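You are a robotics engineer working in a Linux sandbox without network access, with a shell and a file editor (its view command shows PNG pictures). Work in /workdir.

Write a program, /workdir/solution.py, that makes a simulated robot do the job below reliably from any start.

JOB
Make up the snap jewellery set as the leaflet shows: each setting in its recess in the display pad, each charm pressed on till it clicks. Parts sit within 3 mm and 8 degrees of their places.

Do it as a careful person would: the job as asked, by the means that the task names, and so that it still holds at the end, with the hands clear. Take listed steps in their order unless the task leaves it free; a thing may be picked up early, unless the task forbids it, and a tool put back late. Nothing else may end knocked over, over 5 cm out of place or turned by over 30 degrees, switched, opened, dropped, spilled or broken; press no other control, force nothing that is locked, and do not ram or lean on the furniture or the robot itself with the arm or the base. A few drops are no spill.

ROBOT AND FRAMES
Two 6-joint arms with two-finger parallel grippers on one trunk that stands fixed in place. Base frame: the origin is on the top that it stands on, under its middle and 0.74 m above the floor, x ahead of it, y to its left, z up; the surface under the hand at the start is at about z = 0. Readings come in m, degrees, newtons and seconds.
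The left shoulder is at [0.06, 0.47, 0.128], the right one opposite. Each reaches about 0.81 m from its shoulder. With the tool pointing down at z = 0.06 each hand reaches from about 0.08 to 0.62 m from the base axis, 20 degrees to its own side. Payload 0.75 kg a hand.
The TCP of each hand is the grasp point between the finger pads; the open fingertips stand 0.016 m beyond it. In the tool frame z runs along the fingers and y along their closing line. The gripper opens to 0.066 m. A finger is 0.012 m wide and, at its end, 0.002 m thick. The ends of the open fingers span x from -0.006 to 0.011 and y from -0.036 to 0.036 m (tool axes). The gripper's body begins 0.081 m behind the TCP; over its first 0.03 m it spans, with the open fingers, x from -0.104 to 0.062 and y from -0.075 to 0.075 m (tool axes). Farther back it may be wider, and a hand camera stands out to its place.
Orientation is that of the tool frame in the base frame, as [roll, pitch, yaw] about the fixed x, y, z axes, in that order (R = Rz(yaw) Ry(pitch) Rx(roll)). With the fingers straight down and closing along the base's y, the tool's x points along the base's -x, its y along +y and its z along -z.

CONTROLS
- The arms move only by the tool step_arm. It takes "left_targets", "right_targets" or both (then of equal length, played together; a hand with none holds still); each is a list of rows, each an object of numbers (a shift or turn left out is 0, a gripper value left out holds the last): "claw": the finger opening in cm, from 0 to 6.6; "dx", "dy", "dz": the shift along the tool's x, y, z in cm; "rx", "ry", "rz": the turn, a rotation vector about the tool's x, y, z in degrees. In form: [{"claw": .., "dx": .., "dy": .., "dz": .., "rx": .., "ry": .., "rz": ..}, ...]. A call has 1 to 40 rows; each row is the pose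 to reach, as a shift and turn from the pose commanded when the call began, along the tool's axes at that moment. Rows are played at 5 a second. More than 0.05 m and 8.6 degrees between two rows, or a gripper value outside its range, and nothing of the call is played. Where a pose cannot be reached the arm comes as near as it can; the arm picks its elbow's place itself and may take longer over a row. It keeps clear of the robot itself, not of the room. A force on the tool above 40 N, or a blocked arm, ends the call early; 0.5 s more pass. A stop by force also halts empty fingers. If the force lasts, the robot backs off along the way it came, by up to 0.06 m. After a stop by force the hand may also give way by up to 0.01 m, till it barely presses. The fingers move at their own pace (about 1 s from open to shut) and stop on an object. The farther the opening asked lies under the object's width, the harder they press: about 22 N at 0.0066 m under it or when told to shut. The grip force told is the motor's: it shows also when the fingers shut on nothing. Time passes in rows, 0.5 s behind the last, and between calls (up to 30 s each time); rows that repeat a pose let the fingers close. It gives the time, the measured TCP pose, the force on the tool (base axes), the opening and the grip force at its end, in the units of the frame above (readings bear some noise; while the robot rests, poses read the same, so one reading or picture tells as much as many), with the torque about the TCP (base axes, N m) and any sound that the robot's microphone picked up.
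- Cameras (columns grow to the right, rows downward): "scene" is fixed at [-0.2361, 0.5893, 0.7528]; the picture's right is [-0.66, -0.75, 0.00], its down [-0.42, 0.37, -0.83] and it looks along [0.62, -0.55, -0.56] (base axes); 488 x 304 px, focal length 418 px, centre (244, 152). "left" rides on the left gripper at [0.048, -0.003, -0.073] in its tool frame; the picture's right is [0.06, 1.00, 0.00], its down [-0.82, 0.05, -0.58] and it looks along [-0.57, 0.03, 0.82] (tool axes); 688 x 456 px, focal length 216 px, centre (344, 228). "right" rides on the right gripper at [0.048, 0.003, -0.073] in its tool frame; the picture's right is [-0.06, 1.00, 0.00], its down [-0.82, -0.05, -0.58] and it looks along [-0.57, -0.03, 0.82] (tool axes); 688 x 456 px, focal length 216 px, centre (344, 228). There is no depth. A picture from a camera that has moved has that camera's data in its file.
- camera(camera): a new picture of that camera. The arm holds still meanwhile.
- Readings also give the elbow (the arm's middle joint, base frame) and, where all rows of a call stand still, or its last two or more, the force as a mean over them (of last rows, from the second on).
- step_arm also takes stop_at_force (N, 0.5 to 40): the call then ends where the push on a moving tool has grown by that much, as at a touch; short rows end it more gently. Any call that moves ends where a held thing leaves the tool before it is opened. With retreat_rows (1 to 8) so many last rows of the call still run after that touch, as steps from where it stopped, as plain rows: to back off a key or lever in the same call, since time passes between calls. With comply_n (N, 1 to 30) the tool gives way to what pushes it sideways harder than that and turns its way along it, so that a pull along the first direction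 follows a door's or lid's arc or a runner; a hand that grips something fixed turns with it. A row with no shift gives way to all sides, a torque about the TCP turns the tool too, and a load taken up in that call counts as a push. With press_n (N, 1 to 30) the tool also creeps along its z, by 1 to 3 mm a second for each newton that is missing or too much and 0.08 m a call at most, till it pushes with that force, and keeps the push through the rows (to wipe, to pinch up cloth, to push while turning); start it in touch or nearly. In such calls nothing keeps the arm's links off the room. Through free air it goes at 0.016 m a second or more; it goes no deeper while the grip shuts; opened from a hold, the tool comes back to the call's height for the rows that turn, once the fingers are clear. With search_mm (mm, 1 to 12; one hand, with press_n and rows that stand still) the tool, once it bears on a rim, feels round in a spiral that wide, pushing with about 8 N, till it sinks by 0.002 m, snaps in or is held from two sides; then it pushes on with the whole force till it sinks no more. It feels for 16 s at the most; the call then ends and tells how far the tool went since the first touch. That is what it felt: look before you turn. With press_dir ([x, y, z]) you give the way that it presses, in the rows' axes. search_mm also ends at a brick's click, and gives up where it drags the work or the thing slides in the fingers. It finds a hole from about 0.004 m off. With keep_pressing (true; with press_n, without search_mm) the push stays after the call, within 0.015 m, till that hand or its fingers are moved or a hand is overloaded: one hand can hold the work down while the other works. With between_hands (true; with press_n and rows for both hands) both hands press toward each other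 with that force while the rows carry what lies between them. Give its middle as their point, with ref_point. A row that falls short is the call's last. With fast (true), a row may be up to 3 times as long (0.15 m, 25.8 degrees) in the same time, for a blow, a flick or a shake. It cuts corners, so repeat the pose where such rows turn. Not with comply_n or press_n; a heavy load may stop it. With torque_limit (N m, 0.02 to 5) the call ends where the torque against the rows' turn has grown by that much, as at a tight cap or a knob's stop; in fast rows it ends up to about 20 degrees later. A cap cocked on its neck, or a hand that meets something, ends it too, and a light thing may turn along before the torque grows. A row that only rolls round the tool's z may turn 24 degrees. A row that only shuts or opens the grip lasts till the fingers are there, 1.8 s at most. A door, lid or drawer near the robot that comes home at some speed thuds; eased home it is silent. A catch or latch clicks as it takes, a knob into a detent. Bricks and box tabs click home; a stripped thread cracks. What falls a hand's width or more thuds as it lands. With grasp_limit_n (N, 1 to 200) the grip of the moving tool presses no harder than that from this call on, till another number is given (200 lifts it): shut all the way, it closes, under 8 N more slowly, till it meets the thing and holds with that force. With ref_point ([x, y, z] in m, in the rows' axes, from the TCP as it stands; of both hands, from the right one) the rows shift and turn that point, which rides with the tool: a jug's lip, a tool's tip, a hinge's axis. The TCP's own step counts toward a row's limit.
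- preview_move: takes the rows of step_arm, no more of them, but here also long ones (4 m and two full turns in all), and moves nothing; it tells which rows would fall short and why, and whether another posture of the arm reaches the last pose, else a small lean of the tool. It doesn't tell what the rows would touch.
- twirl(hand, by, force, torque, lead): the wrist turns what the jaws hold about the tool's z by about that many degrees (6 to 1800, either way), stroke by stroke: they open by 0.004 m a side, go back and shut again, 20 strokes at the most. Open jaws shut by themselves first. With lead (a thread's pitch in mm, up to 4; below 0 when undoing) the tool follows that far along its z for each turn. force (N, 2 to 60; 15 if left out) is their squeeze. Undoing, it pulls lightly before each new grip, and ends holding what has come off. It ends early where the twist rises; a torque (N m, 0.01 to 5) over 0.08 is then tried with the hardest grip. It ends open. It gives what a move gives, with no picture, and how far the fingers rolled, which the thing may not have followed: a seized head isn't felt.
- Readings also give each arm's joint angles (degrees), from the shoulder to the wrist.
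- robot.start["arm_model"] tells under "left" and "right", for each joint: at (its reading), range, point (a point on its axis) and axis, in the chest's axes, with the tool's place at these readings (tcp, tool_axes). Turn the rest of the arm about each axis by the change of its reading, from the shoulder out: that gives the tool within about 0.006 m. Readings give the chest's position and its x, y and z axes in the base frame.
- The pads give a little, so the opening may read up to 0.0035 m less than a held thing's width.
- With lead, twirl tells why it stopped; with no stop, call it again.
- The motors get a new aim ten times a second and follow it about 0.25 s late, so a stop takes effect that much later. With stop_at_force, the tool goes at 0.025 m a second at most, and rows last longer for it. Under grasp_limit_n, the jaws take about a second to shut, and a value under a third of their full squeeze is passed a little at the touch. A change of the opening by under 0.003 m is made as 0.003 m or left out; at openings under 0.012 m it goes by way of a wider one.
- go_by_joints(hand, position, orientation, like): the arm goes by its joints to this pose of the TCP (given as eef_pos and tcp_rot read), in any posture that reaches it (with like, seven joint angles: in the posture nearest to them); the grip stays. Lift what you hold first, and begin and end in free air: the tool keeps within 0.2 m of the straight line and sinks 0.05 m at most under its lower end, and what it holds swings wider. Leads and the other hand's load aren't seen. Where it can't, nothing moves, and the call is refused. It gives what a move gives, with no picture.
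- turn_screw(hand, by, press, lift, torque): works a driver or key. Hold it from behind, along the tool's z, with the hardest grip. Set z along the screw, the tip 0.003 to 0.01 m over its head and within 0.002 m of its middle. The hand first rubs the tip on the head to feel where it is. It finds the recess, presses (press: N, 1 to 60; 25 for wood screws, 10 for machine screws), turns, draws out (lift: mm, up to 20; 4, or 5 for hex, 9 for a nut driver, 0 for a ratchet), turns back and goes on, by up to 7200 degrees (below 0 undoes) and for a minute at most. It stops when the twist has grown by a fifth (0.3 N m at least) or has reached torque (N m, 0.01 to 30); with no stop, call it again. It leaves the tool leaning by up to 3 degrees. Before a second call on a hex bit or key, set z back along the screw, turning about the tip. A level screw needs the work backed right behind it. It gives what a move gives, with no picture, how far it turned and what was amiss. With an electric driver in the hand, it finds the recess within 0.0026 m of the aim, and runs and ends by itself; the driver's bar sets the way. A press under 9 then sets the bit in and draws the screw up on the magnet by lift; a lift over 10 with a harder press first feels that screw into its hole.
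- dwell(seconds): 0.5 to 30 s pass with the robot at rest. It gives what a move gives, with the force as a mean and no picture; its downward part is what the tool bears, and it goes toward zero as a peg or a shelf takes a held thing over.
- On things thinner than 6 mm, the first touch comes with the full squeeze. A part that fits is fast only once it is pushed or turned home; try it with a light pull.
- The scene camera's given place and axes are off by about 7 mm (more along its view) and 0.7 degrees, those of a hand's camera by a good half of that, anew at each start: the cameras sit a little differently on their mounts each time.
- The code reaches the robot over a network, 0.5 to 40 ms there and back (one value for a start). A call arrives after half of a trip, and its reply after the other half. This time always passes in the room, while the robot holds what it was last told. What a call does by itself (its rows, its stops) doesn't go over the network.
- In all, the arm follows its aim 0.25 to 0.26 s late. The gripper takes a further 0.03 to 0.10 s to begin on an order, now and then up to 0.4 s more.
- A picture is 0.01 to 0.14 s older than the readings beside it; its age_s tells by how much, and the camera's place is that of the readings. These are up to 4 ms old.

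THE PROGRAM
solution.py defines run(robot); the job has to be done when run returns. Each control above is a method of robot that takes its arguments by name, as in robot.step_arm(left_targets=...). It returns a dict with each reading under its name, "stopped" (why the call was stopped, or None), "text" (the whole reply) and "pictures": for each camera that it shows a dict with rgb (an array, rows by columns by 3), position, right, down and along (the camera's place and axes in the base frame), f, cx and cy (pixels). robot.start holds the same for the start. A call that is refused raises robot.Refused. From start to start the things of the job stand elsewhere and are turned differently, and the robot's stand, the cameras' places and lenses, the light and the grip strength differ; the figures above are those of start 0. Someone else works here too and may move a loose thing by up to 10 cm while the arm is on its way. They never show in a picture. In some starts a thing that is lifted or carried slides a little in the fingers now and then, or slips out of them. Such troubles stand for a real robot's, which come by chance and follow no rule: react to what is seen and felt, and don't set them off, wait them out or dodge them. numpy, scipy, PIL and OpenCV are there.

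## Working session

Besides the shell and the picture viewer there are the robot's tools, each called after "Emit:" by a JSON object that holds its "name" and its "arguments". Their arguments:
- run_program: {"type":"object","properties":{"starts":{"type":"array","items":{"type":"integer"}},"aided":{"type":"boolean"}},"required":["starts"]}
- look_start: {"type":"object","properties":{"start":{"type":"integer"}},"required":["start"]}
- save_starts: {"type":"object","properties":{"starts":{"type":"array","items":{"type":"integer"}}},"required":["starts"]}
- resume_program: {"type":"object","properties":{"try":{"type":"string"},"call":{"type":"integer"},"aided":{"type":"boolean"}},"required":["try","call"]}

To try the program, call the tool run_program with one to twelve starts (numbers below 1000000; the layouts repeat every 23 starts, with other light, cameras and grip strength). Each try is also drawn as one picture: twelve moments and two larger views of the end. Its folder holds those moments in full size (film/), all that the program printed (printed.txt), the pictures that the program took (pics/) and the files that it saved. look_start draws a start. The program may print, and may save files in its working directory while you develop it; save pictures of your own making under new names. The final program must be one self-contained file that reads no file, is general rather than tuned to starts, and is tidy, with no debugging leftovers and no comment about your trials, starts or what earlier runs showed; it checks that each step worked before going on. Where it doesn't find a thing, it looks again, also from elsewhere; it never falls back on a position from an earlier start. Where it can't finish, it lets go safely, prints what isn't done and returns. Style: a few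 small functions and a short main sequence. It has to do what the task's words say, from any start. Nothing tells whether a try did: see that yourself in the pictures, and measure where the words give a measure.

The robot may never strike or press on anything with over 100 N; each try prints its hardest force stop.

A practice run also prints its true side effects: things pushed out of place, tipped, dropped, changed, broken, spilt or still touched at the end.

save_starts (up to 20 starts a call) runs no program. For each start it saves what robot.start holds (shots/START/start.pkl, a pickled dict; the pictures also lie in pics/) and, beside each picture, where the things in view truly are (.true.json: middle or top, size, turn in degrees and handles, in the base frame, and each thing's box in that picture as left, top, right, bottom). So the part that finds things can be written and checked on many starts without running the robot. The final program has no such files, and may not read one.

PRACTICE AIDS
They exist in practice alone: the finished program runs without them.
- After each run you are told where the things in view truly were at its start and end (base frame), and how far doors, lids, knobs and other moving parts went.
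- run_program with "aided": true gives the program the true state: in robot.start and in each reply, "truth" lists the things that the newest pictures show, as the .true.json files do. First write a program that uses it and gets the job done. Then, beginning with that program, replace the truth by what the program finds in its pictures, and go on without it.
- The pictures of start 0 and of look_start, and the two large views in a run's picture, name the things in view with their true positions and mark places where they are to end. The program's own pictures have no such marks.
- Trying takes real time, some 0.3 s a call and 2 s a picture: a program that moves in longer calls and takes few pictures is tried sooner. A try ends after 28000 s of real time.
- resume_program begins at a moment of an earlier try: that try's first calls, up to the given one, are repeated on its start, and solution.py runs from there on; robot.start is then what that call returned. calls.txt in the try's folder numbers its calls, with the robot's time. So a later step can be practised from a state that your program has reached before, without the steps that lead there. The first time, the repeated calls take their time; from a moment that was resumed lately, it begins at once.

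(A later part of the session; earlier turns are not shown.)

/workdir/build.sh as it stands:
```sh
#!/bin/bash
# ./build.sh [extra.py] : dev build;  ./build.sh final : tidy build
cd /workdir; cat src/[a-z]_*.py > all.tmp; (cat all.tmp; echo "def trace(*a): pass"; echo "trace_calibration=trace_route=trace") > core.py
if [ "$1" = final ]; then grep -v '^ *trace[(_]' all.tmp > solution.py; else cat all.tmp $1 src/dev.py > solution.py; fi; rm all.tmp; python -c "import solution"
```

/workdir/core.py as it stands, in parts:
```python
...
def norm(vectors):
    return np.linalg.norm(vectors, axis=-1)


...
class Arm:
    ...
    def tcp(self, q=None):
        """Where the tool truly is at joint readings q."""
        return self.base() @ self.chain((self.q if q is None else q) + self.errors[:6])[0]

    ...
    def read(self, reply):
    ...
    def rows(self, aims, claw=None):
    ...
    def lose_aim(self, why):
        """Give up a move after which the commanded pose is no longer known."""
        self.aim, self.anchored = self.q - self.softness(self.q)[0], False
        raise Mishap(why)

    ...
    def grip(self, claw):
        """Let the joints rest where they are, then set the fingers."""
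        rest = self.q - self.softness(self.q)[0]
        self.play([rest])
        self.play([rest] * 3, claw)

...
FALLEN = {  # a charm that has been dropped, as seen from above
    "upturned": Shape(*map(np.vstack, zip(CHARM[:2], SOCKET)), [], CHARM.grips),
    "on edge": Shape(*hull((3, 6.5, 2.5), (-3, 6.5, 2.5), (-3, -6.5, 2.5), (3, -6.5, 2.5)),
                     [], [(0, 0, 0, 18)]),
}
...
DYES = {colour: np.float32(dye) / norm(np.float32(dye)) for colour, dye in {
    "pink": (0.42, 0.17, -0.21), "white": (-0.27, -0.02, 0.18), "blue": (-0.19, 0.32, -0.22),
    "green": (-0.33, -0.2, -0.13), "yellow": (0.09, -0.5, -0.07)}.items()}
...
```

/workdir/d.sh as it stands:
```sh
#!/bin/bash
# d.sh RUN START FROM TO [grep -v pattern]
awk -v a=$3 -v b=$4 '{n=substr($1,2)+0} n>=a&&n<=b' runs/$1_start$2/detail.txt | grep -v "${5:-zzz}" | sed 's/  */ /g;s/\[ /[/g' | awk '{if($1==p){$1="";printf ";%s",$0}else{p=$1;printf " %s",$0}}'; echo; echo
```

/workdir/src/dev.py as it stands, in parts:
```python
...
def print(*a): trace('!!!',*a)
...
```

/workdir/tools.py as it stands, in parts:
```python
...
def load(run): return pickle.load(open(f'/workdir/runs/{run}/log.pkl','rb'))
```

```bash
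cd /workdir && cat > exp_drop.py <<'E'


_travel=travel; DROPS=[0,0,0]
def travel(arm,bench,goal,claw=None):
    t=arm.load
    if t is not None and t.kind not in FALLEN and goal is not None and arm.side=='right' and norm(arm.tcp(goal)[:2,3]-arm.tcp()[:2,3])>0.1:
        DROPS[0]+=1; k=1+(t.kind in DYES)
        if DROPS[0]%2==1 and DROPS[k]<(4 if k==1 else 5):
            DROPS[k]+=1; share=np.random.default_rng(DROPS[0]+int(arm.q[0]*100)%50).uniform(0.2,0.9)
            _travel(arm,bench,arm.q+(goal-arm.q)*share*0.6+np.array([0,-0.05,0,0,0,0]))
            aims=list(np.linspace(arm.aim,arm.aim+(goal-arm.q)*0.3*share,5)[1:]); rows=arm.rows(aims)
            for r in rows['right_targets']: r['claw']=min(t.width*100+0.6,6.6)
            arm.read(arm.robot.step_arm(**rows)); arm.aim=aims[-1]; arm.grip(0)
            arm.lose_aim('DROPPED')
    _travel(arm,bench,goal,claw)
_describe=describe
def describe(step): return f'{step.kind[:4]}{step.recess}'
E
./build.sh exp_drop.py
```

```text
(no output)
```

Emit:
{"name": "run_program", "arguments": {"starts": [21,3,12,14,4,17,9], "aided": true}}

```text
start 21: the program ran to its end; ended at 877 s after 510 calls; force stops 0; side effects: none; picture: runs/025_start21/film.png
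truly, at the start (base frame, m): hair slide middle [0.495, 0.055, 0.006], turned -87.0 degrees; long pendant middle [0.398, 0.065, 0.006], turned -95.0 degrees; heart brooch middle [0.401, -0.007, 0.006], turned 68.0 degrees; drop earring middle [0.308, 0.061, 0.006], turned 136.0 degrees; drop earring middle [0.277, -0.006, 0.006], turned 87.0 degrees; pink snap charm middle [0.236, -0.31, 0.006], turned -23.0 degrees; white snap charm middle [0.495, -0.151, 0.006], turned -56.0 degrees; blue snap charm middle [0.305, -0.414, 0.006], turned 43.0 degrees; green snap charm middle [0.155, -0.346, 0.006], turned 115.0 degrees; white snap charm middle [0.237, -0.13, 0.006], turned 96.0 degrees; blue snap charm middle [0.433, -0.436, 0.006], turned -155.0 degrees; green snap charm middle [0.469, -0.395, 0.006], turned 19.0 degrees; white snap charm middle [0.128, -0.301, 0.006], turned -95.0 degrees; yellow snap charm middle [0.258, -0.204, 0.006], turned -69.0 degrees; yellow snap charm middle [0.182, -0.283, 0.006], turned 18.0 degrees; moulding base plate middle [0.375, 0.374, 0.033], turned -90.0 degrees
truly, at the end (base frame, m): hair slide middle [0.428, -0.226, 0.021], turned -90.0 degrees; long pendant middle [0.252, 0.03, 0.006], turned 126.0 degrees; heart brooch middle [0.401, -0.007, 0.006], turned 68.0 degrees; drop earring middle [0.309, 0.063, 0.006], turned 135.0 degrees; drop earring middle [0.278, -0.01, 0.006], turned 85.0 degrees; pink snap charm middle [0.236, -0.31, 0.006], turned -23.0 degrees; white snap charm middle [0.495, -0.151, 0.006], turned -56.0 degrees; blue snap charm middle [0.305, -0.414, 0.006], turned 43.0 degrees; green snap charm middle [0.155, -0.346, 0.006], turned 115.0 degrees; white snap charm middle [0.237, -0.13, 0.006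], turned 96.0 degrees; blue snap charm middle [0.433, -0.436, 0.006], turned -155.0 degrees; green snap charm middle [0.469, -0.395, 0.006], turned 19.0 degrees; white snap charm middle [0.128, -0.301, 0.006], turned -95.0 degrees; yellow snap charm middle [0.258, -0.204, 0.006], turned -69.0 degrees; yellow snap charm middle [0.182, -0.283, 0.006], turned 18.0 degrees; moulding base plate middle [0.375, 0.374, 0.033], turned -90.0 degrees
93 slid0: the fingers did not close on it
119 slid0: DROPPED
136 slid0: something is in the way of the fingers
252 pend1: DROPPED
267 pend1: it is no longer there
331 pend1: it was not found
369 pend1: it is no longer there
414 pend1: the fingers did not close on it
459 pend1: the fingers did not close on it
506 pend1: the fingers did not close on it
506 Giving up: 7 attempts were in vain
510 Not done: pend1; hear2; earr3; earr4; pink0; whit0; blue0; pink0; pink1; whit1; gree1; blue2; gree2; whit2; yell3; yell4
real 1532 cpu 235 calls 716

start 3: the program ran to its end; ended at 411 s after 249 calls; force stops 0; side effects: none; picture: runs/025_start3/film.png
truly, at the start (base frame, m): hair slide middle [0.222, -0.027, 0.006], turned 177.0 degrees; long pendant middle [0.404, 0.07, 0.006], turned -86.0 degrees; heart brooch middle [0.363, 0.003, 0.006], turned -90.0 degrees; drop earring middle [0.221, 0.066, 0.006], turned -175.0 degrees; drop earring middle [0.317, 0.07, 0.006], turned -85.0 degrees; pink snap charm middle [0.236, -0.247, 0.006], turned 5.0 degrees; white snap charm middle [0.563, -0.443, 0.006], turned -141.0 degrees; blue snap charm middle [0.357, -0.348, 0.006], turned 81.0 degrees; pink snap charm middle [0.391, -0.502, 0.006], turned 146.0 degrees; green snap charm middle [0.177, -0.238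, 0.006], turned -85.0 degrees; white snap charm middle [0.318, -0.381, 0.006], turned -126.0 degrees; pink snap charm middle [0.472, -0.347, 0.006], turned -164.0 degrees; blue snap charm middle [0.213, -0.172, 0.006], turned -20.0 degrees; green snap charm middle [0.233, -0.375, 0.006], turned 79.0 degrees; white snap charm middle [0.318, -0.463, 0.006], turned 45.0 degrees; yellow snap charm middle [0.172, -0.352, 0.006], turned 44.0 degrees
truly, at the end (base frame, m): hair slide middle [0.427, -0.226, 0.021], turned -90.0 degrees; long pendant middle [0.32, -0.029, 0.006], turned 80.0 degrees; heart brooch middle [0.363, 0.003, 0.006], turned -90.0 degrees; drop earring middle [0.221, 0.066, 0.006], turned -175.0 degrees; drop earring middle [0.317, 0.07, 0.006], turned -85.0 degrees; pink snap charm middle [0.236, -0.247, 0.006], turned 5.0 degrees; white snap charm middle [0.563, -0.443, 0.006], turned -141.0 degrees; blue snap charm middle [0.357, -0.348, 0.006], turned 81.0 degrees; pink snap charm middle [0.391, -0.502, 0.006], turned 146.0 degrees; green snap charm middle [0.177, -0.238, 0.006], turned -85.0 degrees; white snap charm middle [0.318, -0.381, 0.006], turned -126.0 degrees; pink snap charm middle [0.472, -0.347, 0.006], turned -164.0 degrees; blue snap charm middle [0.213, -0.172, 0.006], turned -20.0 degrees; green snap charm middle [0.233, -0.375, 0.006], turned 79.0 degrees; white snap charm middle [0.318, -0.463, 0.006], turned 45.0 degrees; yellow snap charm middle [0.172, -0.352, 0.006], turned 44.0 degrees
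63 slid0: DROPPED
159 pend1: DROPPED
176 pend1: the fingers did not close on it
189 pend1: it is no longer there
199 fallen on edge [0.433 0.073 0.   ] 89 False
202 pend1: it is no longer there
217 fallen on edge [0.4   0.076 0.   ] 89 False
219 pend1: it is no longer there
233 fallen on edge [0.43  0.078 0.   ] 89 False
235 pend1: it is no longer there
248 fallen on edge [0.462 0.074 0.   ] 87 False
248 pend1: there is no way to grip it
248 Giving up: 7 attempts were in vain
249 Not done: pend1; hear2; earr3; earr4; pink0; whit0; blue0; pink0; pink1; whit1; gree1; blue2; gree2; whit2; yell3; yell4
real 725 cpu 90 calls 337

start 12: the program ran to its end; ended at 592 s after 356 calls; force stops 0; side effects: none; picture: runs/025_start12/film.png
truly, at the start (base frame, m): hair slide middle [0.465, 0.014, 0.006], turned -82.0 degrees; long pendant middle [0.367, 0.064, 0.006], turned -100.0 degrees; heart brooch middle [0.364, -0.022, 0.006], turned -103.0 degrees; drop earring middle [0.243, 0.065, 0.006], turned 63.0 degrees; drop earring middle [0.254, -0.026, 0.006], turned -22.0 degrees; pink snap charm middle [0.227, -0.115, 0.006], turned -38.0 degrees; white snap charm middle [0.073, -0.337, 0.006], turned -18.0 degrees; blue snap charm middle [0.263, -0.355, 0.006], turned -146.0 degrees; pink snap charm middle [0.151, -0.307, 0.006], turned 113.0 degrees; green snap charm middle [0.192, -0.389, 0.006], turned -22.0 degrees; white snap charm middle [0.199, -0.178, 0.006], turned -176.0 degrees; pink snap charm middle [0.234, -0.299, 0.006], turned -137.0 degrees; blue snap charm middle [0.494, -0.086, 0.006], turned 147.0 degrees; green snap charm middle [0.305, -0.332, 0.006], turned 166.0 degrees; white snap charm middle [0.499, -0.474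, 0.006], turned -179.0 degrees; yellow snap charm middle [0.49, -0.238, 0.006], turned -113.0 degrees
truly, at the end (base frame, m): hair slide middle [0.382, 0.013, 0.006], turned 1.0 degrees; long pendant middle [0.427, -0.212, 0.021], turned 180.0 degrees; heart brooch middle [0.364, -0.022, 0.006], turned -103.0 degrees; drop earring middle [0.243, 0.065, 0.006], turned 63.0 degrees; drop earring middle [0.254, -0.026, 0.006], turned -22.0 degrees; pink snap charm middle [0.227, -0.115, 0.006], turned -38.0 degrees; white snap charm middle [0.073, -0.337, 0.006], turned -18.0 degrees; blue snap charm middle [0.263, -0.355, 0.006], turned -146.0 degrees; pink snap charm middle [0.151, -0.307, 0.006], turned 113.0 degrees; green snap charm middle [0.192, -0.389, 0.006], turned -22.0 degrees; white snap charm middle [0.199, -0.178, 0.006], turned -176.0 degrees; pink snap charm middle [0.234, -0.299, 0.006], turned -137.0 degrees; blue snap charm middle [0.494, -0.086, 0.006], turned 147.0 degrees; green snap charm middle [0.305, -0.332, 0.006], turned 166.0 degrees; white snap charm middle [0.499, -0.474, 0.006], turned -179.0 degrees; yellow snap charm middle [0.49, -0.238, 0.006], turned -113.0 degrees
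66 slid0: DROPPED
117 slid0: it does not show between the fingers
180 pend1: the fingers did not close on it
200 pend1: the fingers did not close on it
219 pend1: the fingers did not close on it
265 pend1: the fingers did not close on it
282 pend1: the fingers did not close on it
328 pend1: the fingers did not close on it
352 pend1: the fingers did not close on it
352 Giving up: 7 attempts were in vain
356 Not done: pend1; hear2; earr3; earr4; pink0; whit0; blue0; pink0; pink1; whit1; gree1; blue2; gree2; whit2; yell3; yell4
real 1025 cpu 143 calls 481

start 14: the program ran to its end; ended at 743 s after 417 calls; force stops 0; side effects: none; picture: runs/025_start14/film.png
truly, at the start (base frame, m): hair slide middle [0.493, 0.004, 0.006], turned -96.0 degrees; long pendant middle [0.402, 0.035, 0.006], turned -119.0 degrees; heart brooch middle [0.305, 0.023, 0.006], turned 176.0 degrees; drop earring middle [0.094, -0.054, 0.006], turned -16.0 degrees; drop earring middle [0.497, 0.111, 0.006], turned -49.0 degrees; pink snap charm middle [0.355, -0.35, 0.006], turned 170.0 degrees; white snap charm middle [0.462, -0.412, 0.006], turned -88.0 degrees; blue snap charm middle [0.295, -0.38, 0.006], turned 112.0 degrees; pink snap charm middle [0.299, -0.544, 0.006], turned -152.0 degrees; green snap charm middle [0.183, -0.361, 0.006], turned -110.0 degrees; white snap charm middle [0.368, -0.039, 0.006], turned 64.0 degrees; pink snap charm middle [0.213, -0.46, 0.006], turned 150.0 degrees; green snap charm middle [0.512, -0.299, 0.006], turned 67.0 degrees; white snap charm middle [0.406, -0.477, 0.006], turned 78.0 degrees; yellow snap charm middle [0.252, -0.289, 0.006], turned 90.0 degrees; yellow snap charm middle [0.237, -0.051, 0.006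], turned -46.0 degrees
truly, at the end (base frame, m): hair slide middle [0.452, 0.013, 0.006], turned -123.0 degrees; long pendant middle [0.402, 0.035, 0.006], turned -119.0 degrees; heart brooch middle [0.305, 0.023, 0.006], turned 176.0 degrees; drop earring middle [0.094, -0.054, 0.006], turned -16.0 degrees; drop earring middle [0.497, 0.111, 0.006], turned -49.0 degrees; pink snap charm middle [0.355, -0.35, 0.006], turned 170.0 degrees; white snap charm middle [0.462, -0.412, 0.006], turned -88.0 degrees; blue snap charm middle [0.295, -0.38, 0.006], turned 112.0 degrees; pink snap charm middle [0.299, -0.544, 0.006], turned -152.0 degrees; green snap charm middle [0.183, -0.361, 0.006], turned -110.0 degrees; white snap charm middle [0.368, -0.039, 0.006], turned 64.0 degrees; blue snap charm middle [0.487, -0.115, 0.006], turned -84.0 degrees; white snap charm middle [0.406, -0.477, 0.006], turned 78.0 degrees; yellow snap charm middle [0.237, -0.051, 0.006], turned -46.0 degrees; moulding base plate middle [0.375, 0.374, 0.033], turned -90.0 degrees; mould box leaflet middle [0.639, 0.374, 0.133], turned -90.0 degrees
61 slid0: DROPPED
128 slid0: it was not found
196 slid0: it was not found
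264 slid0: it was not found
332 slid0: it was not found
402 slid0: it is no longer there
416 slid0: it is no longer there
416 Giving up: 7 attempts were in vain
417 Not done: slid0; pend1; hear2; earr3; earr4; pink0; whit0; blue0; pink0; pink1; whit1; gree1; blue2; gree2; whit2; yell3; yell4
real 1376 cpu 277 calls 622

start 4: the program ran to its end; ended at 1489 s after 936 calls; force stops 0; side effects: none; picture: runs/025_start4/film.png
truly, at the start (base frame, m): hair slide middle [0.404, 0.003, 0.006], turned 95.0 degrees; long pendant middle [0.223, -0.009, 0.006], turned 26.0 degrees; heart brooch middle [0.317, 0.024, 0.006], turned 95.0 degrees; drop earring middle [0.056, -0.195, 0.006], turned 89.0 degrees; drop earring middle [0.185, -0.402, 0.006], turned 104.0 degrees; pink snap charm middle [0.119, -0.099, 0.006], turned 75.0 degrees; white snap charm middle [0.107, -0.306, 0.006], turned 79.0 degrees; blue snap charm middle [0.122, -0.213, 0.006], turned -123.0 degrees; pink snap charm middle [0.279, -0.476, 0.006], turned 69.0 degrees; green snap charm middle [0.36, -0.393, 0.006], turned -94.0 degrees; white snap charm middle [0.231, -0.34, 0.006], turned -88.0 degrees; pink snap charm middle [0.395, -0.293, 0.006], turned -70.0 degrees; blue snap charm middle [0.42, -0.223, 0.006], turned -5.0 degrees; green snap charm middle [0.176, -0.45, 0.006], turned 0.0 degrees; white snap charm middle [0.283, -0.371, 0.006], turned -97.0 degrees; yellow snap charm middle [0.374, -0.351, 0.006], turned 10.0 degrees
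truly, at the end (base frame, m): hair slide middle [0.327, -0.227, 0.021], turned -90.0 degrees; long pendant middle [0.252, -0.19, 0.021], turned -89.0 degrees; heart brooch middle [0.311, -0.119, 0.021], turned -90.0 degrees; drop earring middle [0.236, -0.128, 0.021], turned -87.0 degrees; drop earring middle [0.235, -0.252, 0.021], turned -87.0 degrees; pink snap charm middle [0.327, -0.26, 0.029], turned -137.0 degrees; white snap charm middle [0.248, -0.19, 0.029], turned -68.0 degrees; blue snap charm middle [0.325, -0.104, 0.029], turned -137.0 degrees; pink snap charm middle [0.274, -0.19, 0.029], turned 152.0 degrees; green snap charm middle [0.222, -0.191, 0.029], turned -110.0 degrees; white snap charm middle [0.3, -0.119, 0.029], turned -71.0 degrees; pink snap charm middle [0.327, -0.182, 0.029], turned -57.0 degrees; blue snap charm middle [0.327, -0.234, 0.029], turned -81.0 degrees; green snap charm middle [0.325, -0.133, 0.029], turned 60.0 degrees; white snap charm middle [0.327, -0.208, 0.029], turned -37.0 degrees; yellow snap charm middle [0.229, -0.253, 0.029], turned 54.0 degrees
65 slid0: DROPPED
110 pend1: DROPPED
125 pend1: the fingers did not close on it
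146 pend1: the fingers did not close on it
191 pend1: the fingers did not close on it
208 pend1: the fingers did not close on it
305 hear2: DROPPED
350 earr3: DROPPED
432 whit0: DROPPED
445 fallen on edge [ 0.248 -0.311  0.   ] 89 False
464 fallen on edge [ 0.382 -0.403  0.   ] 119 True
479 fallen upturned [ 0.378 -0.392  0.   ] -169 True
496 fallen on edge [ 0.376 -0.385  0.   ] 89 False
516 fallen on edge [ 0.382 -0.404  0.   ] 119 True
589 pink0: DROPPED
602 fallen upturned [ 0.157 -0.091  0.   ] 64 False
621 fallen upturned [ 0.122 -0.083  0.   ] 95 True
636 fallen on edge [ 0.121 -0.089  0.   ] -167 True
684 pink1: DROPPED
723 whit1: DROPPED
764 gree1: DROPPED
936 All done.
real 2613 cpu 191 calls 1162

start 17: the program ran to its end; ended at 1248 s after 822 calls; force stops 0; side effects: none; picture: runs/025_start17/film.png
truly, at the start (base frame, m): hair slide middle [0.495, -0.002, 0.006], turned -86.0 degrees; long pendant middle [0.414, 0.023, 0.006], turned -36.0 degrees; heart brooch middle [0.113, 0.048, 0.006], turned 150.0 degrees; drop earring middle [0.116, -0.072, 0.006], turned 0.0 degrees; drop earring middle [0.205, 0.014, 0.006], turned -75.0 degrees; pink snap charm middle [0.39, -0.431, 0.006], turned 85.0 degrees; white snap charm middle [0.496, -0.322, 0.006], turned 165.0 degrees; blue snap charm middle [0.147, -0.271, 0.006], turned 109.0 degrees; pink snap charm middle [0.194, -0.554, 0.006], turned -120.0 degrees; green snap charm middle [0.22, -0.054, 0.006], turned 112.0 degrees; white snap charm middle [0.18, -0.446, 0.006], turned -134.0 degrees; pink snap charm middle [0.512, -0.444, 0.006], turned 26.0 degrees; blue snap charm middle [0.279, -0.424, 0.006], turned 135.0 degrees; green snap charm middle [0.489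, -0.203, 0.006], turned 66.0 degrees; white snap charm middle [0.432, -0.567, 0.006], turned -15.0 degrees; yellow snap charm middle [0.355, -0.4, 0.006], turned -90.0 degrees
truly, at the end (base frame, m): hair slide middle [0.427, -0.226, 0.021], turned -90.0 degrees; long pendant middle [0.352, -0.19, 0.021], turned -90.0 degrees; heart brooch middle [0.41, -0.118, 0.021], turned -91.0 degrees; drop earring middle [0.335, -0.252, 0.021], turned -91.0 degrees; drop earring middle [0.335, -0.128, 0.021], turned -89.0 degrees; pink snap charm middle [0.426, -0.181, 0.029], turned 31.0 degrees; white snap charm middle [0.426, -0.207, 0.029], turned -78.0 degrees; blue snap charm middle [0.427, -0.233, 0.029], turned 140.0 degrees; pink snap charm middle [0.373, -0.189, 0.029], turned -71.0 degrees; green snap charm middle [0.424, -0.133, 0.029], turned 111.0 degrees; white snap charm middle [0.347, -0.19, 0.029], turned -118.0 degrees; pink snap charm middle [0.427, -0.259, 0.029], turned 130.0 degrees; blue snap charm middle [0.424, -0.104, 0.029], turned 165.0 degrees; green snap charm middle [0.321, -0.19, 0.029], turned 35.0 degrees; white snap charm middle [0.399, -0.118, 0.029], turned -76.0 degrees; yellow snap charm middle [0.328, -0.252, 0.029], turned -61.0 degrees
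63 slid0: DROPPED
101 slid0: it rests on the rim of its recess
121 slid0: DROPPED
248 pend1: DROPPED
307 hear2: DROPPED
395 pink0: DROPPED
442 whit0: DROPPED
519 pink0: DROPPED
560 pink1: DROPPED
605 whit1: DROPPED
729 yell3: it is no longer there
822 All done.
real 2204 cpu 184 calls 1025

start 9: the program ran to its end; ended at 582 s after 350 calls; force stops 0; side effects: none; picture: runs/025_start9/film.png
truly, at the start (base frame, m): hair slide middle [0.46, 0.035, 0.006], turned -134.0 degrees; long pendant middle [0.296, -0.002, 0.006], turned -32.0 degrees; heart brooch middle [0.201, -0.248, 0.006], turned -153.0 degrees; drop earring middle [0.127, 0.047, 0.006], turned -156.0 degrees; drop earring middle [0.496, -0.182, 0.006], turned -10.0 degrees; pink snap charm middle [0.359, -0.45, 0.006], turned -109.0 degrees; white snap charm middle [0.223, -0.166, 0.006], turned 94.0 degrees; blue snap charm middle [0.42, -0.465, 0.006], turned -40.0 degrees; pink snap charm middle [0.208, -0.471, 0.006], turned 48.0 degrees; green snap charm middle [0.268, -0.381, 0.006], turned -26.0 degrees; white snap charm middle [0.404, -0.512, 0.006], turned 143.0 degrees; pink snap charm middle [0.376, -0.333, 0.006], turned -8.0 degrees; blue snap charm middle [0.492, -0.481, 0.006], turned -170.0 degrees; green snap charm middle [0.267, -0.579, 0.006], turned 54.0 degrees; white snap charm middle [0.294, -0.52, 0.006], turned -116.0 degrees; yellow snap charm middle [0.187, -0.34, 0.006], turned 116.0 degrees
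truly, at the end (base frame, m): hair slide middle [0.426, -0.226, 0.021], turned -90.0 degrees; long pendant middle [0.306, -0.024, 0.006], turned 107.0 degrees; heart brooch middle [0.201, -0.248, 0.006], turned -153.0 degrees; drop earring middle [0.127, 0.047, 0.006], turned -156.0 degrees; drop earring middle [0.496, -0.182, 0.006], turned -10.0 degrees; pink snap charm middle [0.359, -0.45, 0.006], turned -109.0 degrees; white snap charm middle [0.223, -0.166, 0.006], turned 94.0 degrees; blue snap charm middle [0.42, -0.465, 0.006], turned -40.0 degrees; green snap charm middle [0.268, -0.381, 0.006], turned -26.0 degrees; white snap charm middle [0.404, -0.512, 0.006], turned 143.0 degrees; pink snap charm middle [0.376, -0.333, 0.006], turned -8.0 degrees; blue snap charm middle [0.492, -0.481, 0.006], turned -170.0 degrees; white snap charm middle [0.294, -0.52, 0.006], turned -116.0 degrees; yellow snap charm middle [0.187, -0.34, 0.006], turned 116.0 degrees; yellow snap charm middle [0.393, -0.38, 0.006], turned 41.0 degrees; moulding base plate middle [0.375, 0.374, 0.033], turned -90.0 degrees
61 slid0: DROPPED
112 pend1: DROPPED
125 pend1: it is no longer there
197 pend1: it was not found
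239 pend1: the fingers did not close on it
284 pend1: the fingers did not close on it
329 pend1: the fingers did not close on it
346 pend1: the fingers did not close on it
346 Giving up: 7 attempts were in vain
350 Not done: pend1; hear2; earr3; earr4; pink0; whit0; blue0; pink0; pink1; whit1; gree1; blue2; gree2; whit2; yell3; yell4
real 1051 cpu 163 calls 492
```

```bash
cd /workdir && cat > t72.py <<'E'
from dev import *
import sys
# per run: changes of the settings' true state over the calls
for run in sys.argv[1:]:
    L=[l for l in load(run) if l[0]!='note']; last={}; o=run[4:]+': '
    for c,l in enumerate(L):
        for t in l[2].get('truth',[]):
            if t['name'] in ('hair slide','long pendant','heart brooch'):
                st=(np.round(t['centre'],3).tolist(),t['tilt'],t['yaw']); k=t['name'][:4]
                if t['centre'][2]<0.035 and (k not in last or norm(np.subtract(st[0],last[k][0]))>0.012 or abs(st[1]-last[k][1])>10):
                    if k in last: o+=f"[{c}] {k} {st[0]} t{st[1]} y{st[2]:.0f}; "
                    last[k]=st
    print(o); del L
E
timeout 500 python t72.py 025_start21 025_start3 025_start12 025_start14 025_start9 025_start4 025_start17; for a in "21 253 375" "3 160 205" "12 67 182" "14 62 130" "9 113 240"; do set -- $a; ./d.sh 025 $1 $2 $3 "land\|found [pwbgy][ihlre][niuel][kte]\|leaflet\|fit\|odd\|held\|fallen [uo].* 0" | cut -c1-1100; done
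```

```text
start21: [82] hair [0.217, 0.025, 0.021] t2 y-87; [83] hair [0.216, 0.028, 0.006] t0 y-87; [90] hair [0.179, 0.071, 0.006] t0 y-87; [117] hair [0.267, 0.015, 0.01] t19 y-163; [138] hair [0.267, 0.015, 0.006] t0 y-162; [215] hair [0.428, -0.226, 0.031] t1 y-90; [234] long [0.24, 0.032, 0.023] t2 y-36; [235] long [0.238, 0.035, 0.006] t0 y-36; [250] long [0.252, 0.03, 0.006] t161 y126; 
start3: [61] hair [0.331, -0.103, 0.025] t0 y-144; [86] hair [0.254, -0.049, 0.021] t2 y-145; [87] hair [0.252, -0.052, 0.006] t0 y-145; [101] hair [0.429, -0.227, 0.03] t1 y-90; [138] long [0.278, -0.01, 0.023] t1 y-55; [139] long [0.276, -0.007, 0.006] t0 y-55; [157] long [0.32, -0.029, 0.006] t180 y80; 
start12: [64] hair [0.382, 0.013, 0.006] t160 y1; [101] long [0.203, 0.011, 0.019] t1 y-160; [102] long [0.202, 0.013, 0.006] t0 y-160; [139] long [0.428, -0.211, 0.029] t1 y180; 
start14: [59] hair [0.452, 0.013, 0.006] t160 y-123; 
start9: [59] hair [0.483, -0.081, 0.006] t0 y-83; [86] hair [0.426, -0.224, 0.03] t1 y-90; [110] long [0.306, -0.024, 0.006] t161 y107; 
start4: [63] hair [0.4, -0.04, 0.006] t0 y72; [89] hair [0.327, -0.226, 0.03] t1 y-90; [108] long [0.237, -0.046, 0.017] t15 y0; [259] long [0.231, -0.027, 0.016] t13 y89; [260] long [0.229, -0.031, 0.006] t0 y89; [274] long [0.252, -0.189, 0.029] t1 y-90; [303] hear [0.335, -0.02, 0.006] t0 y-21; [327] hear [0.312, -0.117, 0.03] t1 y-90; 
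start17: [61] hair [0.449, -0.004, 0.006] t0 y-118; [91] hair [0.427, -0.227, 0.029] t1 y-90; [119] hair [0.435, -0.283, 0.024] t0 y-49; [205] hair [0.403, -0.346, 0.023] t3 y11; [206] hair [0.398, -0.348, 0.006] t0 y11; [225] hair [0.427, -0.225, 0.03] t1 y-90; [246] long [0.393, -0.081, 0.024] t1 y-67; [268] long [0.379, -0.026, 0.019] t3 y-96; [269] long [0.377, -0.029, 0.006] t1 y-96; [287] long [0.352, -0.188, 0.026] t1 y-90; [305] hear [0.26, -0.008, 0.006] t0 y-163; [329] hear [0.412, -0.119, 0.03] t1 y-90; 
 [261] found pendant [0.227 0.007 0. ] 0.83; found earring [0.314 0.063 0. ] 0.88; found earring [0.285 -0.015 0. ] 0.88 [265] pendant right True 0 29 [0.227 0.007 0. ] [267] !!! pend1: it is no longer there [275] found heart [0.389 -0.006 0. ] 0.66; found earring [0.286 -0.014 0. ] 0.92; found earring [0.315 0.063 0. ] 0.89 [303] found heart [0.389 -0.008 0. ] 0.87; found earring [0.315 0.062 0. ] 0.88; found earring [0.285 -0.015 0. ] 0.86; found yellow [0.18 -0.285 0. ] 0.44; found yellow [0.257 -0.207 0. ] 0.37 [331] found heart [0.389 -0.008 0. ] 0.81; found earring [0.315 0.063 0. ] 0.87; found earring [0.285 -0.015 0. ] 0.86; found yellow [0.18 -0.285 0. ] 0.42; found yellow [0.257 -0.207 0. ] 0.34; !!! pend1: it was not found [339] found earring [0.285 -0.014 0. ] 0.91; found earring [0.314 0.063 0. ] 0.9 [355] route 60 38 38 [367] found pendant [0.226 0.009 0. ] 0.78; found heart [0.389 -0.008 0. ] 0.83; found earring [0.315 0.063 0. ] 0.87; found earring [0.285 -0.015 0. ] 0.86; found yellow [0.18 -0.286 0. ] 0.46; found yellow [0.257 -0.207 0. ] 0.32; pendant right True 0 

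 [168] found pendant [0.418 -0.186 0.023] 0.71; found heart [0.372 -0.007 0. ] 0.77; pendant right False 0 27 [0.418 -0.186 0.023] [176] !!! pend1: the fingers did not close on it [187] found pendant [0.301 -0.062 0. ] 0.62; pendant right False 0 5 [0.301 -0.062 0. ] [189] !!! pend1: it is no longer there [197] found pendant [0.418 -0.185 0.023] 0.66; found heart [0.372 -0.007 0. ] 0.83; found earring [0.306 0.058 0. ] 0.86; found earring [0.216 0.061 0. ] 0.62 [199] on edge left False 0 18 [0.433 0.073 0. ] [202] !!! pend1: it is no longer there

 [75] found slide [0.395 0.066 0. ] 0.68; found heart [0.384 -0.019 0. ] 0.79; found earring [0.259 -0.025 0. ] 0.91; found earring [0.255 0.069 0. ] 0.87; slide left False 0 28 [0.395 0.066 0. ] [90] calib left 7 0.21 [97] grip -2.3 [-1.2 0.7 -0.7] [105] slide right True 0 27 [0.215 0. 0. ] [117] !!! slid0: it does not show between the fingers [128] found slide [0.199 0.048 0. ] 0.64; found earring [0.258 -0.025 0. ] 0.91; found earring [0.255 0.068 0. ] 0.88; slide right True 0 27 [0.199 0.048 0. ] [135] grip -2.1 [-2.4 -0. 1. ] [138] pad 157 0.66 [-0. 0.3] [139] above [0.1 -0.3 0. ] roll -55 [140] down [0.2 0.1 1. ] 5.6 [141] wiggled [-0.2 -1. -0.3] 3.6 [146] pad 252 0.95 [0.1 -0.3]; seated 1.8 [-0.5 -1.1 0.1] 0.6 [174] found pendant [0.434 -0.177 0.023] 0.74; found heart [0.384 -0.018 0. ] 0.85; found earring [0.255 0.068 0. ] 0.86; found earring [0.258 -0.025 0. ] 0.85; found yellow [0.495 -0.231 0. ] 0.47; found yellow [0.339 -0.392 0. ] 0.47; pendant right False 0 27 [0.434 -0.177 0.023] [180] !!! pend1: the fingers did not close on it

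 [70] found pendant [0.392 0.042 0. ] 0.87; found heart [0.321 0.002 0. ] 0.9; found earring [0.505 0.096 0. ] 0.85 [98] found slide [0.473 -0.291 0.018] 0.61; found pendant [0.392 0.044 0. ] 0.82; found heart [0.321 0.002 0. ] 0.78; found earring [0.508 0.101 0. ] 0.83; found earring [0.111 -0.071 0. ] 0.76; found yellow [0.272 -0.298 0. ] 0.31; found yellow [0.256 -0.059 0. ] 0.21 [124] found pendant [0.392 0.044 0. ] 0.83; found heart [0.321 0.002 0. ] 0.74; found earring [0.509 0.102 0. ] 0.8; found earring [0.11 -0.071 0. ] 0.76; found yellow [0.272 -0.298 0. ] 0.28; found yellow [0.254 -0.06 0. ] 0.23 [128] !!! slid0: it was not found

 [121] found pendant [0.322 -0.026 0. ] 0.7 [123] pendant right True 0 27 [0.322 -0.026 0. ] [125] !!! pend1: it is no longer there [169] found heart [0.2 -0.267 0. ] 0.8; found earring [0.487 -0.196 0. ] 0.88; found earring [0.118 0.046 0. ] 0.8; found yellow [0.384 -0.387 0. ] 0.45; found yellow [0.179 -0.346 0. ] 0.45 [197] found heart [0.2 -0.267 0. ] 0.8; found earring [0.487 -0.197 0. ] 0.88; found earring [0.118 0.046 0. ] 0.8; found yellow [0.179 -0.346 0. ] 0.52; found yellow [0.384 -0.387 0. ] 0.49; !!! pend1: it was not found [205] found earring [0.119 0.046 0. ] 0.87 [221] route 60 36 36 [233] found pendant [0.42 -0.216 0.023] 0.63; found heart [0.2 -0.267 0. ] 0.86; found earring [0.487 -0.197 0. ] 0.89; found earring [0.118 0.046 0. ] 0.82; found yellow [0.179 -0.346 0. ] 0.5; found yellow [0.384 -0.387 0. ] 0.43; pendant right False 0 27 [0.42 -0.216 0.023] [239] !!! pend1: the fingers did not close on it
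```

```bash
cd /workdir && wc -l src/*.py && cat build.sh && cat src/a_base.py src/b_arm.py
```

```text
   86 src/a_base.py
  233 src/b_arm.py
  102 src/c_view.py
  164 src/d_pad.py
   39 src/dev.py
   61 src/e_room.py
  176 src/f_find.py
  139 src/g_bench.py
  138 src/h_move.py
  271 src/i_pick.py
  243 src/j_job.py
 1652 total
#!/bin/bash
# ./build.sh [extra.py] : dev build;  ./build.sh final : tidy build
cd /workdir; cat src/[a-z]_*.py > all.tmp; (cat all.tmp; echo "def trace(*a): pass"; echo "trace_calibration=trace_route=trace") > core.py
if [ "$1" = final ]; then grep -v '^ *trace[(_]' all.tmp > solution.py; else cat all.tmp $1 src/dev.py > solution.py; fi; rm all.tmp; python -c "import solution"
"""Make up the snap jewellery set: five settings into the display pad, twelve charms on top."""
import copy
import itertools
from collections import namedtuple

import cv2
import numpy as np
from scipy.ndimage import gaussian_filter1d
from scipy.spatial.transform import Rotation

MM = 0.001
DEG = np.pi / 180


class Mishap(Exception):
    """A step did not work out, so the part has to be found and tried again."""


# ---------------------------------------------------------------- geometry

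def frame(shift=(0, 0, 0), turn=(0, 0, 0)):
    """A 4x4 pose from a shift and a rotation vector."""
    pose = np.eye(4)
    pose[:3, :3] = cv2.Rodrigues(np.array(turn, float))[0]
    pose[:3, 3] = shift
    return pose


def flat(x, y, z=0.0, yaw=0.0):
    return frame((x, y, z), (0, 0, yaw))


def from_axes(position, axes):
    pose = frame(position)
    pose[:3, :3] = Rotation.from_matrix(np.transpose(axes)).as_matrix()
    return pose


def inverse(pose):
    return np.linalg.inv(pose)


def apply(pose, points):
    return np.asarray(points) @ pose[:3, :3].T + pose[:3, 3]


def turn_of(pose):
    return Rotation.from_matrix(pose[:3, :3]).as_rotvec()


def yaw_of(pose):
    return np.arctan2(pose[1, 0], pose[0, 0])


def wrap(angle):
    return (angle + np.pi) % (2 * np.pi) - np.pi


def norm(vectors):
    return np.linalg.norm(vectors, axis=-1)


def raised(pose, height):
    return frame((0, 0, height)) @ pose


def level(pose, height):
    return flat(pose[0, 3], pose[1, 3], height, yaw_of(pose))


def tool_pose(point, heading, lean=0.0, side=0.0):
    """Fingers down at a point, the camera facing `heading`, the fingers leant toward it."""
    return flat(*point, heading) @ frame(turn=(side, 0, 0)) @ frame(turn=(0, np.pi - lean, 0))


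def robust_fit(residuals, x, spread, scale):
    """Least squares that discounts residuals above `scale`, with a prior of `spread` about zero."""
    for _ in range(4):
        r = residuals(x)
        slopes = np.stack([residuals(x + 1e-6 * unit) - r for unit in np.eye(len(x))]) / 1e-6
        weighted = slopes / (1 + (r / scale) ** 2)
        x = x - np.linalg.solve(weighted @ slopes.T + np.diag(spread ** -2.0),
                                weighted @ r + x / spread ** 2)
    return x


# ---------------------------------------------------------------- the arms

JOINTS = [0, 1, 3, 4, 5, 6]
OPEN = 0.066
PADS = np.array([3, 0, 16.9]) * MM  # the middle of the fingertips' ends, in the tool frame
ELBOW_ROOM = 0.55  # how far to the side an elbow may swing, for the wall
STIFFNESS = np.array([1, 2, 1.5, 1, 1, 1])  # of the joints, relative to each other
# How far joint zeros (6), camera mount (shift, turn) and arm base (shift, turn) may be off.
ERROR_SPREAD = np.r_[[2 * DEG] * 6, 2 * MM, 2 * MM, 8 * MM, [0.3 * DEG] * 3,
                     0.03, 0.03, 0.01, [0.5 * DEG] * 3]


class Arm:
    """One arm: its kinematics, its measured errors, and moves that allow for sag and friction."""

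    def __init__(self, robot, side):
        self.robot, self.side = robot, side
        start, model = robot.start, robot.start["arm_model"][side]
        chest = from_axes(start["chest position"], start["chest axes"])
        axes = np.array(model["axis"])[JOINTS] @ chest[:3, :3].T
        self.axes = axes / norm(axes)[:, None]
        self.pivots = apply(chest, model["point"])[JOINTS]
        self.home = np.radians(model["at"])[JOINTS]
        self.limits = np.radians(model["range"])[JOINTS]
        self.tool = chest @ from_axes(model["tcp"], model["tool_axes"])
        self.errors, self.calibrated = np.zeros(len(ERROR_SPREAD)), False
        self.q, self.load, self.snapped = self.home, None, False
        self.read(start)
        self.mount = inverse(self.chain(self.q)[0]) @ camera_pose(start["pictures"][side])
        self.aim, self.anchored = self.q - self.softness(self.q)[0], False

    def chain(self, q):
        """The tool's pose and Jacobian at joint readings q, as the robot reckons them."""
        pose, axes, pivots = np.eye(4), [], []
        for axis, pivot, angle in zip(self.axes, self.pivots, q - self.home):
            axes.append(pose[:3, :3] @ axis)
            pivots.append(apply(pose, pivot))
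            step = frame(turn=axis * angle)
            step[:3, 3] = pivot - step[:3, :3] @ pivot
            pose = pose @ step
        pose = pose @ self.tool
        return pose, np.c_[np.cross(axes, pose[:3, 3] - pivots), axes].T

    def unchain(self, goal, q):
        """The joint readings near q that give the pose `goal`, or None."""
        for _ in range(25):
            pose, jacobian = self.chain(q)
            miss = np.r_[goal[:3, 3] - pose[:3, 3], turn_of(goal @ inverse(pose))]
            if norm(miss) < 1e-6:
                return q
            step = np.linalg.solve(jacobian.T @ jacobian + 1e-7 * np.eye(6), jacobian.T @ miss)
            q = q + step * min(1, 0.6 / np.abs(step).max())
        return None

    def base(self):
        return frame(self.errors[12:15], self.errors[15:])

    def tcp(self, q=None):
        """Where the tool truly is at joint readings q."""
        return self.base() @ self.chain((self.q if q is None else q) + self.errors[:6])[0]

    def eye(self):
        """The camera's true pose in the tool frame."""
        return self.mount @ frame(self.errors[6:9], self.errors[9:12])

    def solve(self, pose, stretch=0.597):
        """The joint readings (elbow up, wrist bent down) that truly give `pose`, or None."""
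        goal = inverse(self.base()) @ pose
        wrist = apply(goal, (0, 0, -0.2)) - self.pivots[1]
        if not 0.2 < norm(wrist) < stretch or norm(wrist[:2]) < 0.09:
            return None
        bearing = np.arctan2(wrist[1], wrist[0])
        roll = wrap(bearing - yaw_of(goal) - np.pi)
        q = self.unchain(goal, np.array([bearing, 0.3, 1.5, 0, 1.3, roll]))
        if q is None:
            return None
        q = q - self.errors[:6]
        inside = (q > self.limits[:, 0] + 4 * DEG) & (q < self.limits[:, 1] - 4 * DEG)
        pan, tilt = (frame(turn=self.axes[k] * (q[k] - self.home[k])) for k in (0, 1))
        elbow = self.pivots[1] + apply(pan @ tilt, self.pivots[2] - self.pivots[1])
        bent = q[4] > 12 * DEG and abs(q[3]) < 80 * DEG
        return q if inside.all() and bent and abs(elbow[1]) < ELBOW_ROOM else None

    def read(self, reply):
        pose = frame(reply[self.side + "_eef_pos"])
        pose[:3, :3] = Rotation.from_euler("xyz", reply[self.side + "_tcp_rot"], True).as_matrix()
        rough = np.radians(reply[self.side + "_joint angles"])[JOINTS]
        fine = self.unchain(pose, rough)
        self.q = rough if fine is None else fine
        self.width = reply[self.side + "_grip_width"]
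        self.push = reply[self.side + "_contact_force"][2]
        self.snapped |= any(sound in str(reply.get("heard")) for sound in ("snap", "click"))

    def softness(self, q):
        """How far each joint sags at q, and how far its aim must lead it to make it move."""
        load = norm(apply(self.chain(q)[0], (0, 0, -0.2))[:2] - self.pivots[1, :2])
        return (np.array([0, 2.5 * load - 0.1, 0.5, 0, 0, 0]) * DEG,
                np.array([0.22, 1.35 * load, 0.45, 0.15, 0.13, 0.3]) * DEG)

    def anchor(self):
        """In free air, command the pose that the arm is in, so that its aim is known exactly."""
        self.aim = self.q - self.softness(self.q)[0]
        pose = self.chain(self.aim)[0]
        angles = Rotation.from_matrix(pose[:3, :3]).as_euler("xyz", True)
        self.read(self.robot.go_by_joints(
            hand=self.side, position=pose[:3, 3].tolist(), orientation=angles.tolist(),
            like=np.insert(np.degrees(self.aim), 2, 0).tolist()))
        self.anchored = True

    def rows(self, aims, claw=None):
        origin, rows = inverse(self.chain(self.aim)[0]), []
        for aim in aims:
            step = origin @ self.chain(aim)[0]
            values = np.r_[step[:3, 3] * 100, np.degrees(turn_of(step))].tolist()
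            rows.append(dict(zip(("dx", "dy", "dz", "rx", "ry", "rz"), values)))
            if claw is not None:
                rows[-1]["claw"] = float(min(claw, OPEN) * 100)
        return {self.side + "_targets": rows}

    def play(self, aims, claw=None):
        """Run the motors through a list of joint aims."""
        reply = self.robot.step_arm(**self.rows(aims, claw))
        self.aim = aims[-1]
        self.read(reply)
        if reply["stopped"] or "out of reach" in reply["text"]:
            self.lose_aim(reply["stopped"] or "the arm could not follow")

    def lose_aim(self, why):
        """Give up a move after which the commanded pose is no longer known."""
        self.aim, self.anchored = self.q - self.softness(self.q)[0], False
        raise Mishap(why)

    def move(self, *path, claw=None, pace=0.04):
        """Go through postures, at most `pace` metres a row, and come to rest at the last."""
        corners = [self.aim]
        for here, goal in zip((self.q, *path), path):
            sag, lead = self.softness(goal)
            corners.append(goal - sag + lead * np.clip((goal - here) / (0.2 * DEG), -1, 1))
        way = np.vstack([np.linspace(a, b, 6, endpoint=False) for a, b in zip(corners, corners[1:])]
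                        + [corners[-1]])
        poses = [self.chain(q)[0] for q in way]
        steps = [inverse(a) @ b for a, b in zip(poses, poses[1:])]
        time = np.cumsum([0] + [max(norm(s[:3, 3]) / pace, norm(turn_of(s)) / (8 * DEG), 1e-6)
                                for s in steps])
        ticks = np.linspace(0, time[-1], int(time[-1]) + 2)[1:]
        aims = list(np.transpose([np.interp(ticks, time, joint) for joint in way.T]))
        aims += [corners[-1]] * 2
        for first in range(0, len(aims), 40):
            self.play(aims[first:first + 40], claw)

    def grip(self, claw):
        """Let the joints rest where they are, then set the fingers."""
        rest = self.q - self.softness(self.q)[0]
        self.play([rest])
        self.play([rest] * 3, claw)

    def landing(self, point):
        """The posture that brings the TCP to `point` by the shoulder and two wrist joints alone."""
        q, free = self.q.copy(), [1, 3, 4]
        for _ in range(3):
            jacobian = self.base()[:3, :3] @ self.chain(q + self.errors[:6])[1][:3]
            q[free] += np.linalg.solve(jacobian[:, free], point - self.tcp(q)[:3, 3])
        return q

    def line_up(self, pose, height, tolerance, span=0.0, claw=None):
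        """Stand `height` above a pose so that lowering the shoulder alone lands on it.

        The joints stick and slip, so the wrist, whose slips are the shortest, is sent back
        and brought up again until it happens to rest within `tolerance`, which also holds
        for points that lie `span` to the side of the tool.
        """
        above = self.solve(pose)
        if above is None:
            raise Mishap("the place is out of reach")
        above[1] += height / self.chain(above)[1][2, 1]
        self.move(above, claw=claw, pace=0.015)
        sag, lead = self.softness(self.q)
        rest = self.q - sag
        for _ in range(8):
            landing = self.landing(pose[:3, 3])
            miss = (landing - self.q) * (0, 0, 0, 1, 1, 0)
            miss[5] = turn_of(inverse(self.tcp(landing)) @ pose)[2]
            way = np.sign(miss) * (np.abs(miss) * (0, 0, 0, 0.2, 0.2, span) > tolerance)
            if not way.any():
                break
            rest[3:] = (self.q + miss * np.abs(way))[3:]
            aim = rest + way * lead
            back = aim - way * np.maximum(np.abs(miss), 1.0 * DEG)
            self.play([back, back, aim, aim])

    def lower(self, point, push=0.0):
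        """Move the shoulder alone till the TCP is at `point`, aiming `push` metres deeper still."""
        sag, lead = self.softness(self.q)
        aim, turn = self.q - sag, self.landing(point - (0, 0, push))[1] - self.q[1]
        aim[1] += turn + np.sign(turn) * lead[1]
        self.play(list(np.linspace(self.q - sag, aim, 6)[1:]) + [aim] * 2)

    def land(self, point, tolerance):
        """Come down to a point, or till a touch; the shoulder jerks, so it may take tries."""
        push = 0.0
        for attempt in range(8):
            if attempt:
                self.lower(point, -8 * MM)
            self.lower(point, push)
            height = self.tcp()[2, 3] - point[2]
            trace("   land", round(push / MM, 1), round(height / MM, 1), self.push)
            if abs(height) < tolerance * (1 + attempt / 8) or self.push > 5:
                break
            push = np.clip(push + 0.6 * height, -5 * MM, 3 * MM)
        if height > 3 * MM:
            raise Mishap("something is in the way of the fingers")

    def press(self, depth):
        """Aim `depth` deeper, sharing it among the joints so that the push stays vertical."""
        jacobian = self.chain(self.q)[1]
        give = jacobian[2] / STIFFNESS
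        aim = self.aim - give * depth / (jacobian[2] @ give)
        self.play([(self.aim + aim) / 2, aim, aim, aim])

    def wiggle(self, radius):
        """Keep up the push and feel round in a circle with the wrist."""
        angles = np.linspace(0, 2.25 * np.pi, 10)
        circle = np.outer(np.cos(angles), np.eye(6)[3]) + np.outer(np.sin(angles), np.eye(6)[4])
        circle[:, 5] = 0.5 * np.sin(2 * angles)
        self.play(list(self.aim + circle * radius / 0.2) + [self.aim] * 2)

    def look(self):
        picture = self.robot.camera(camera=self.side)["pictures"][self.side]
        fine = self.unchain(camera_pose(picture) @ inverse(self.mount), self.q)
        self.q = self.q if fine is None else fine
        return View(self, picture)
```

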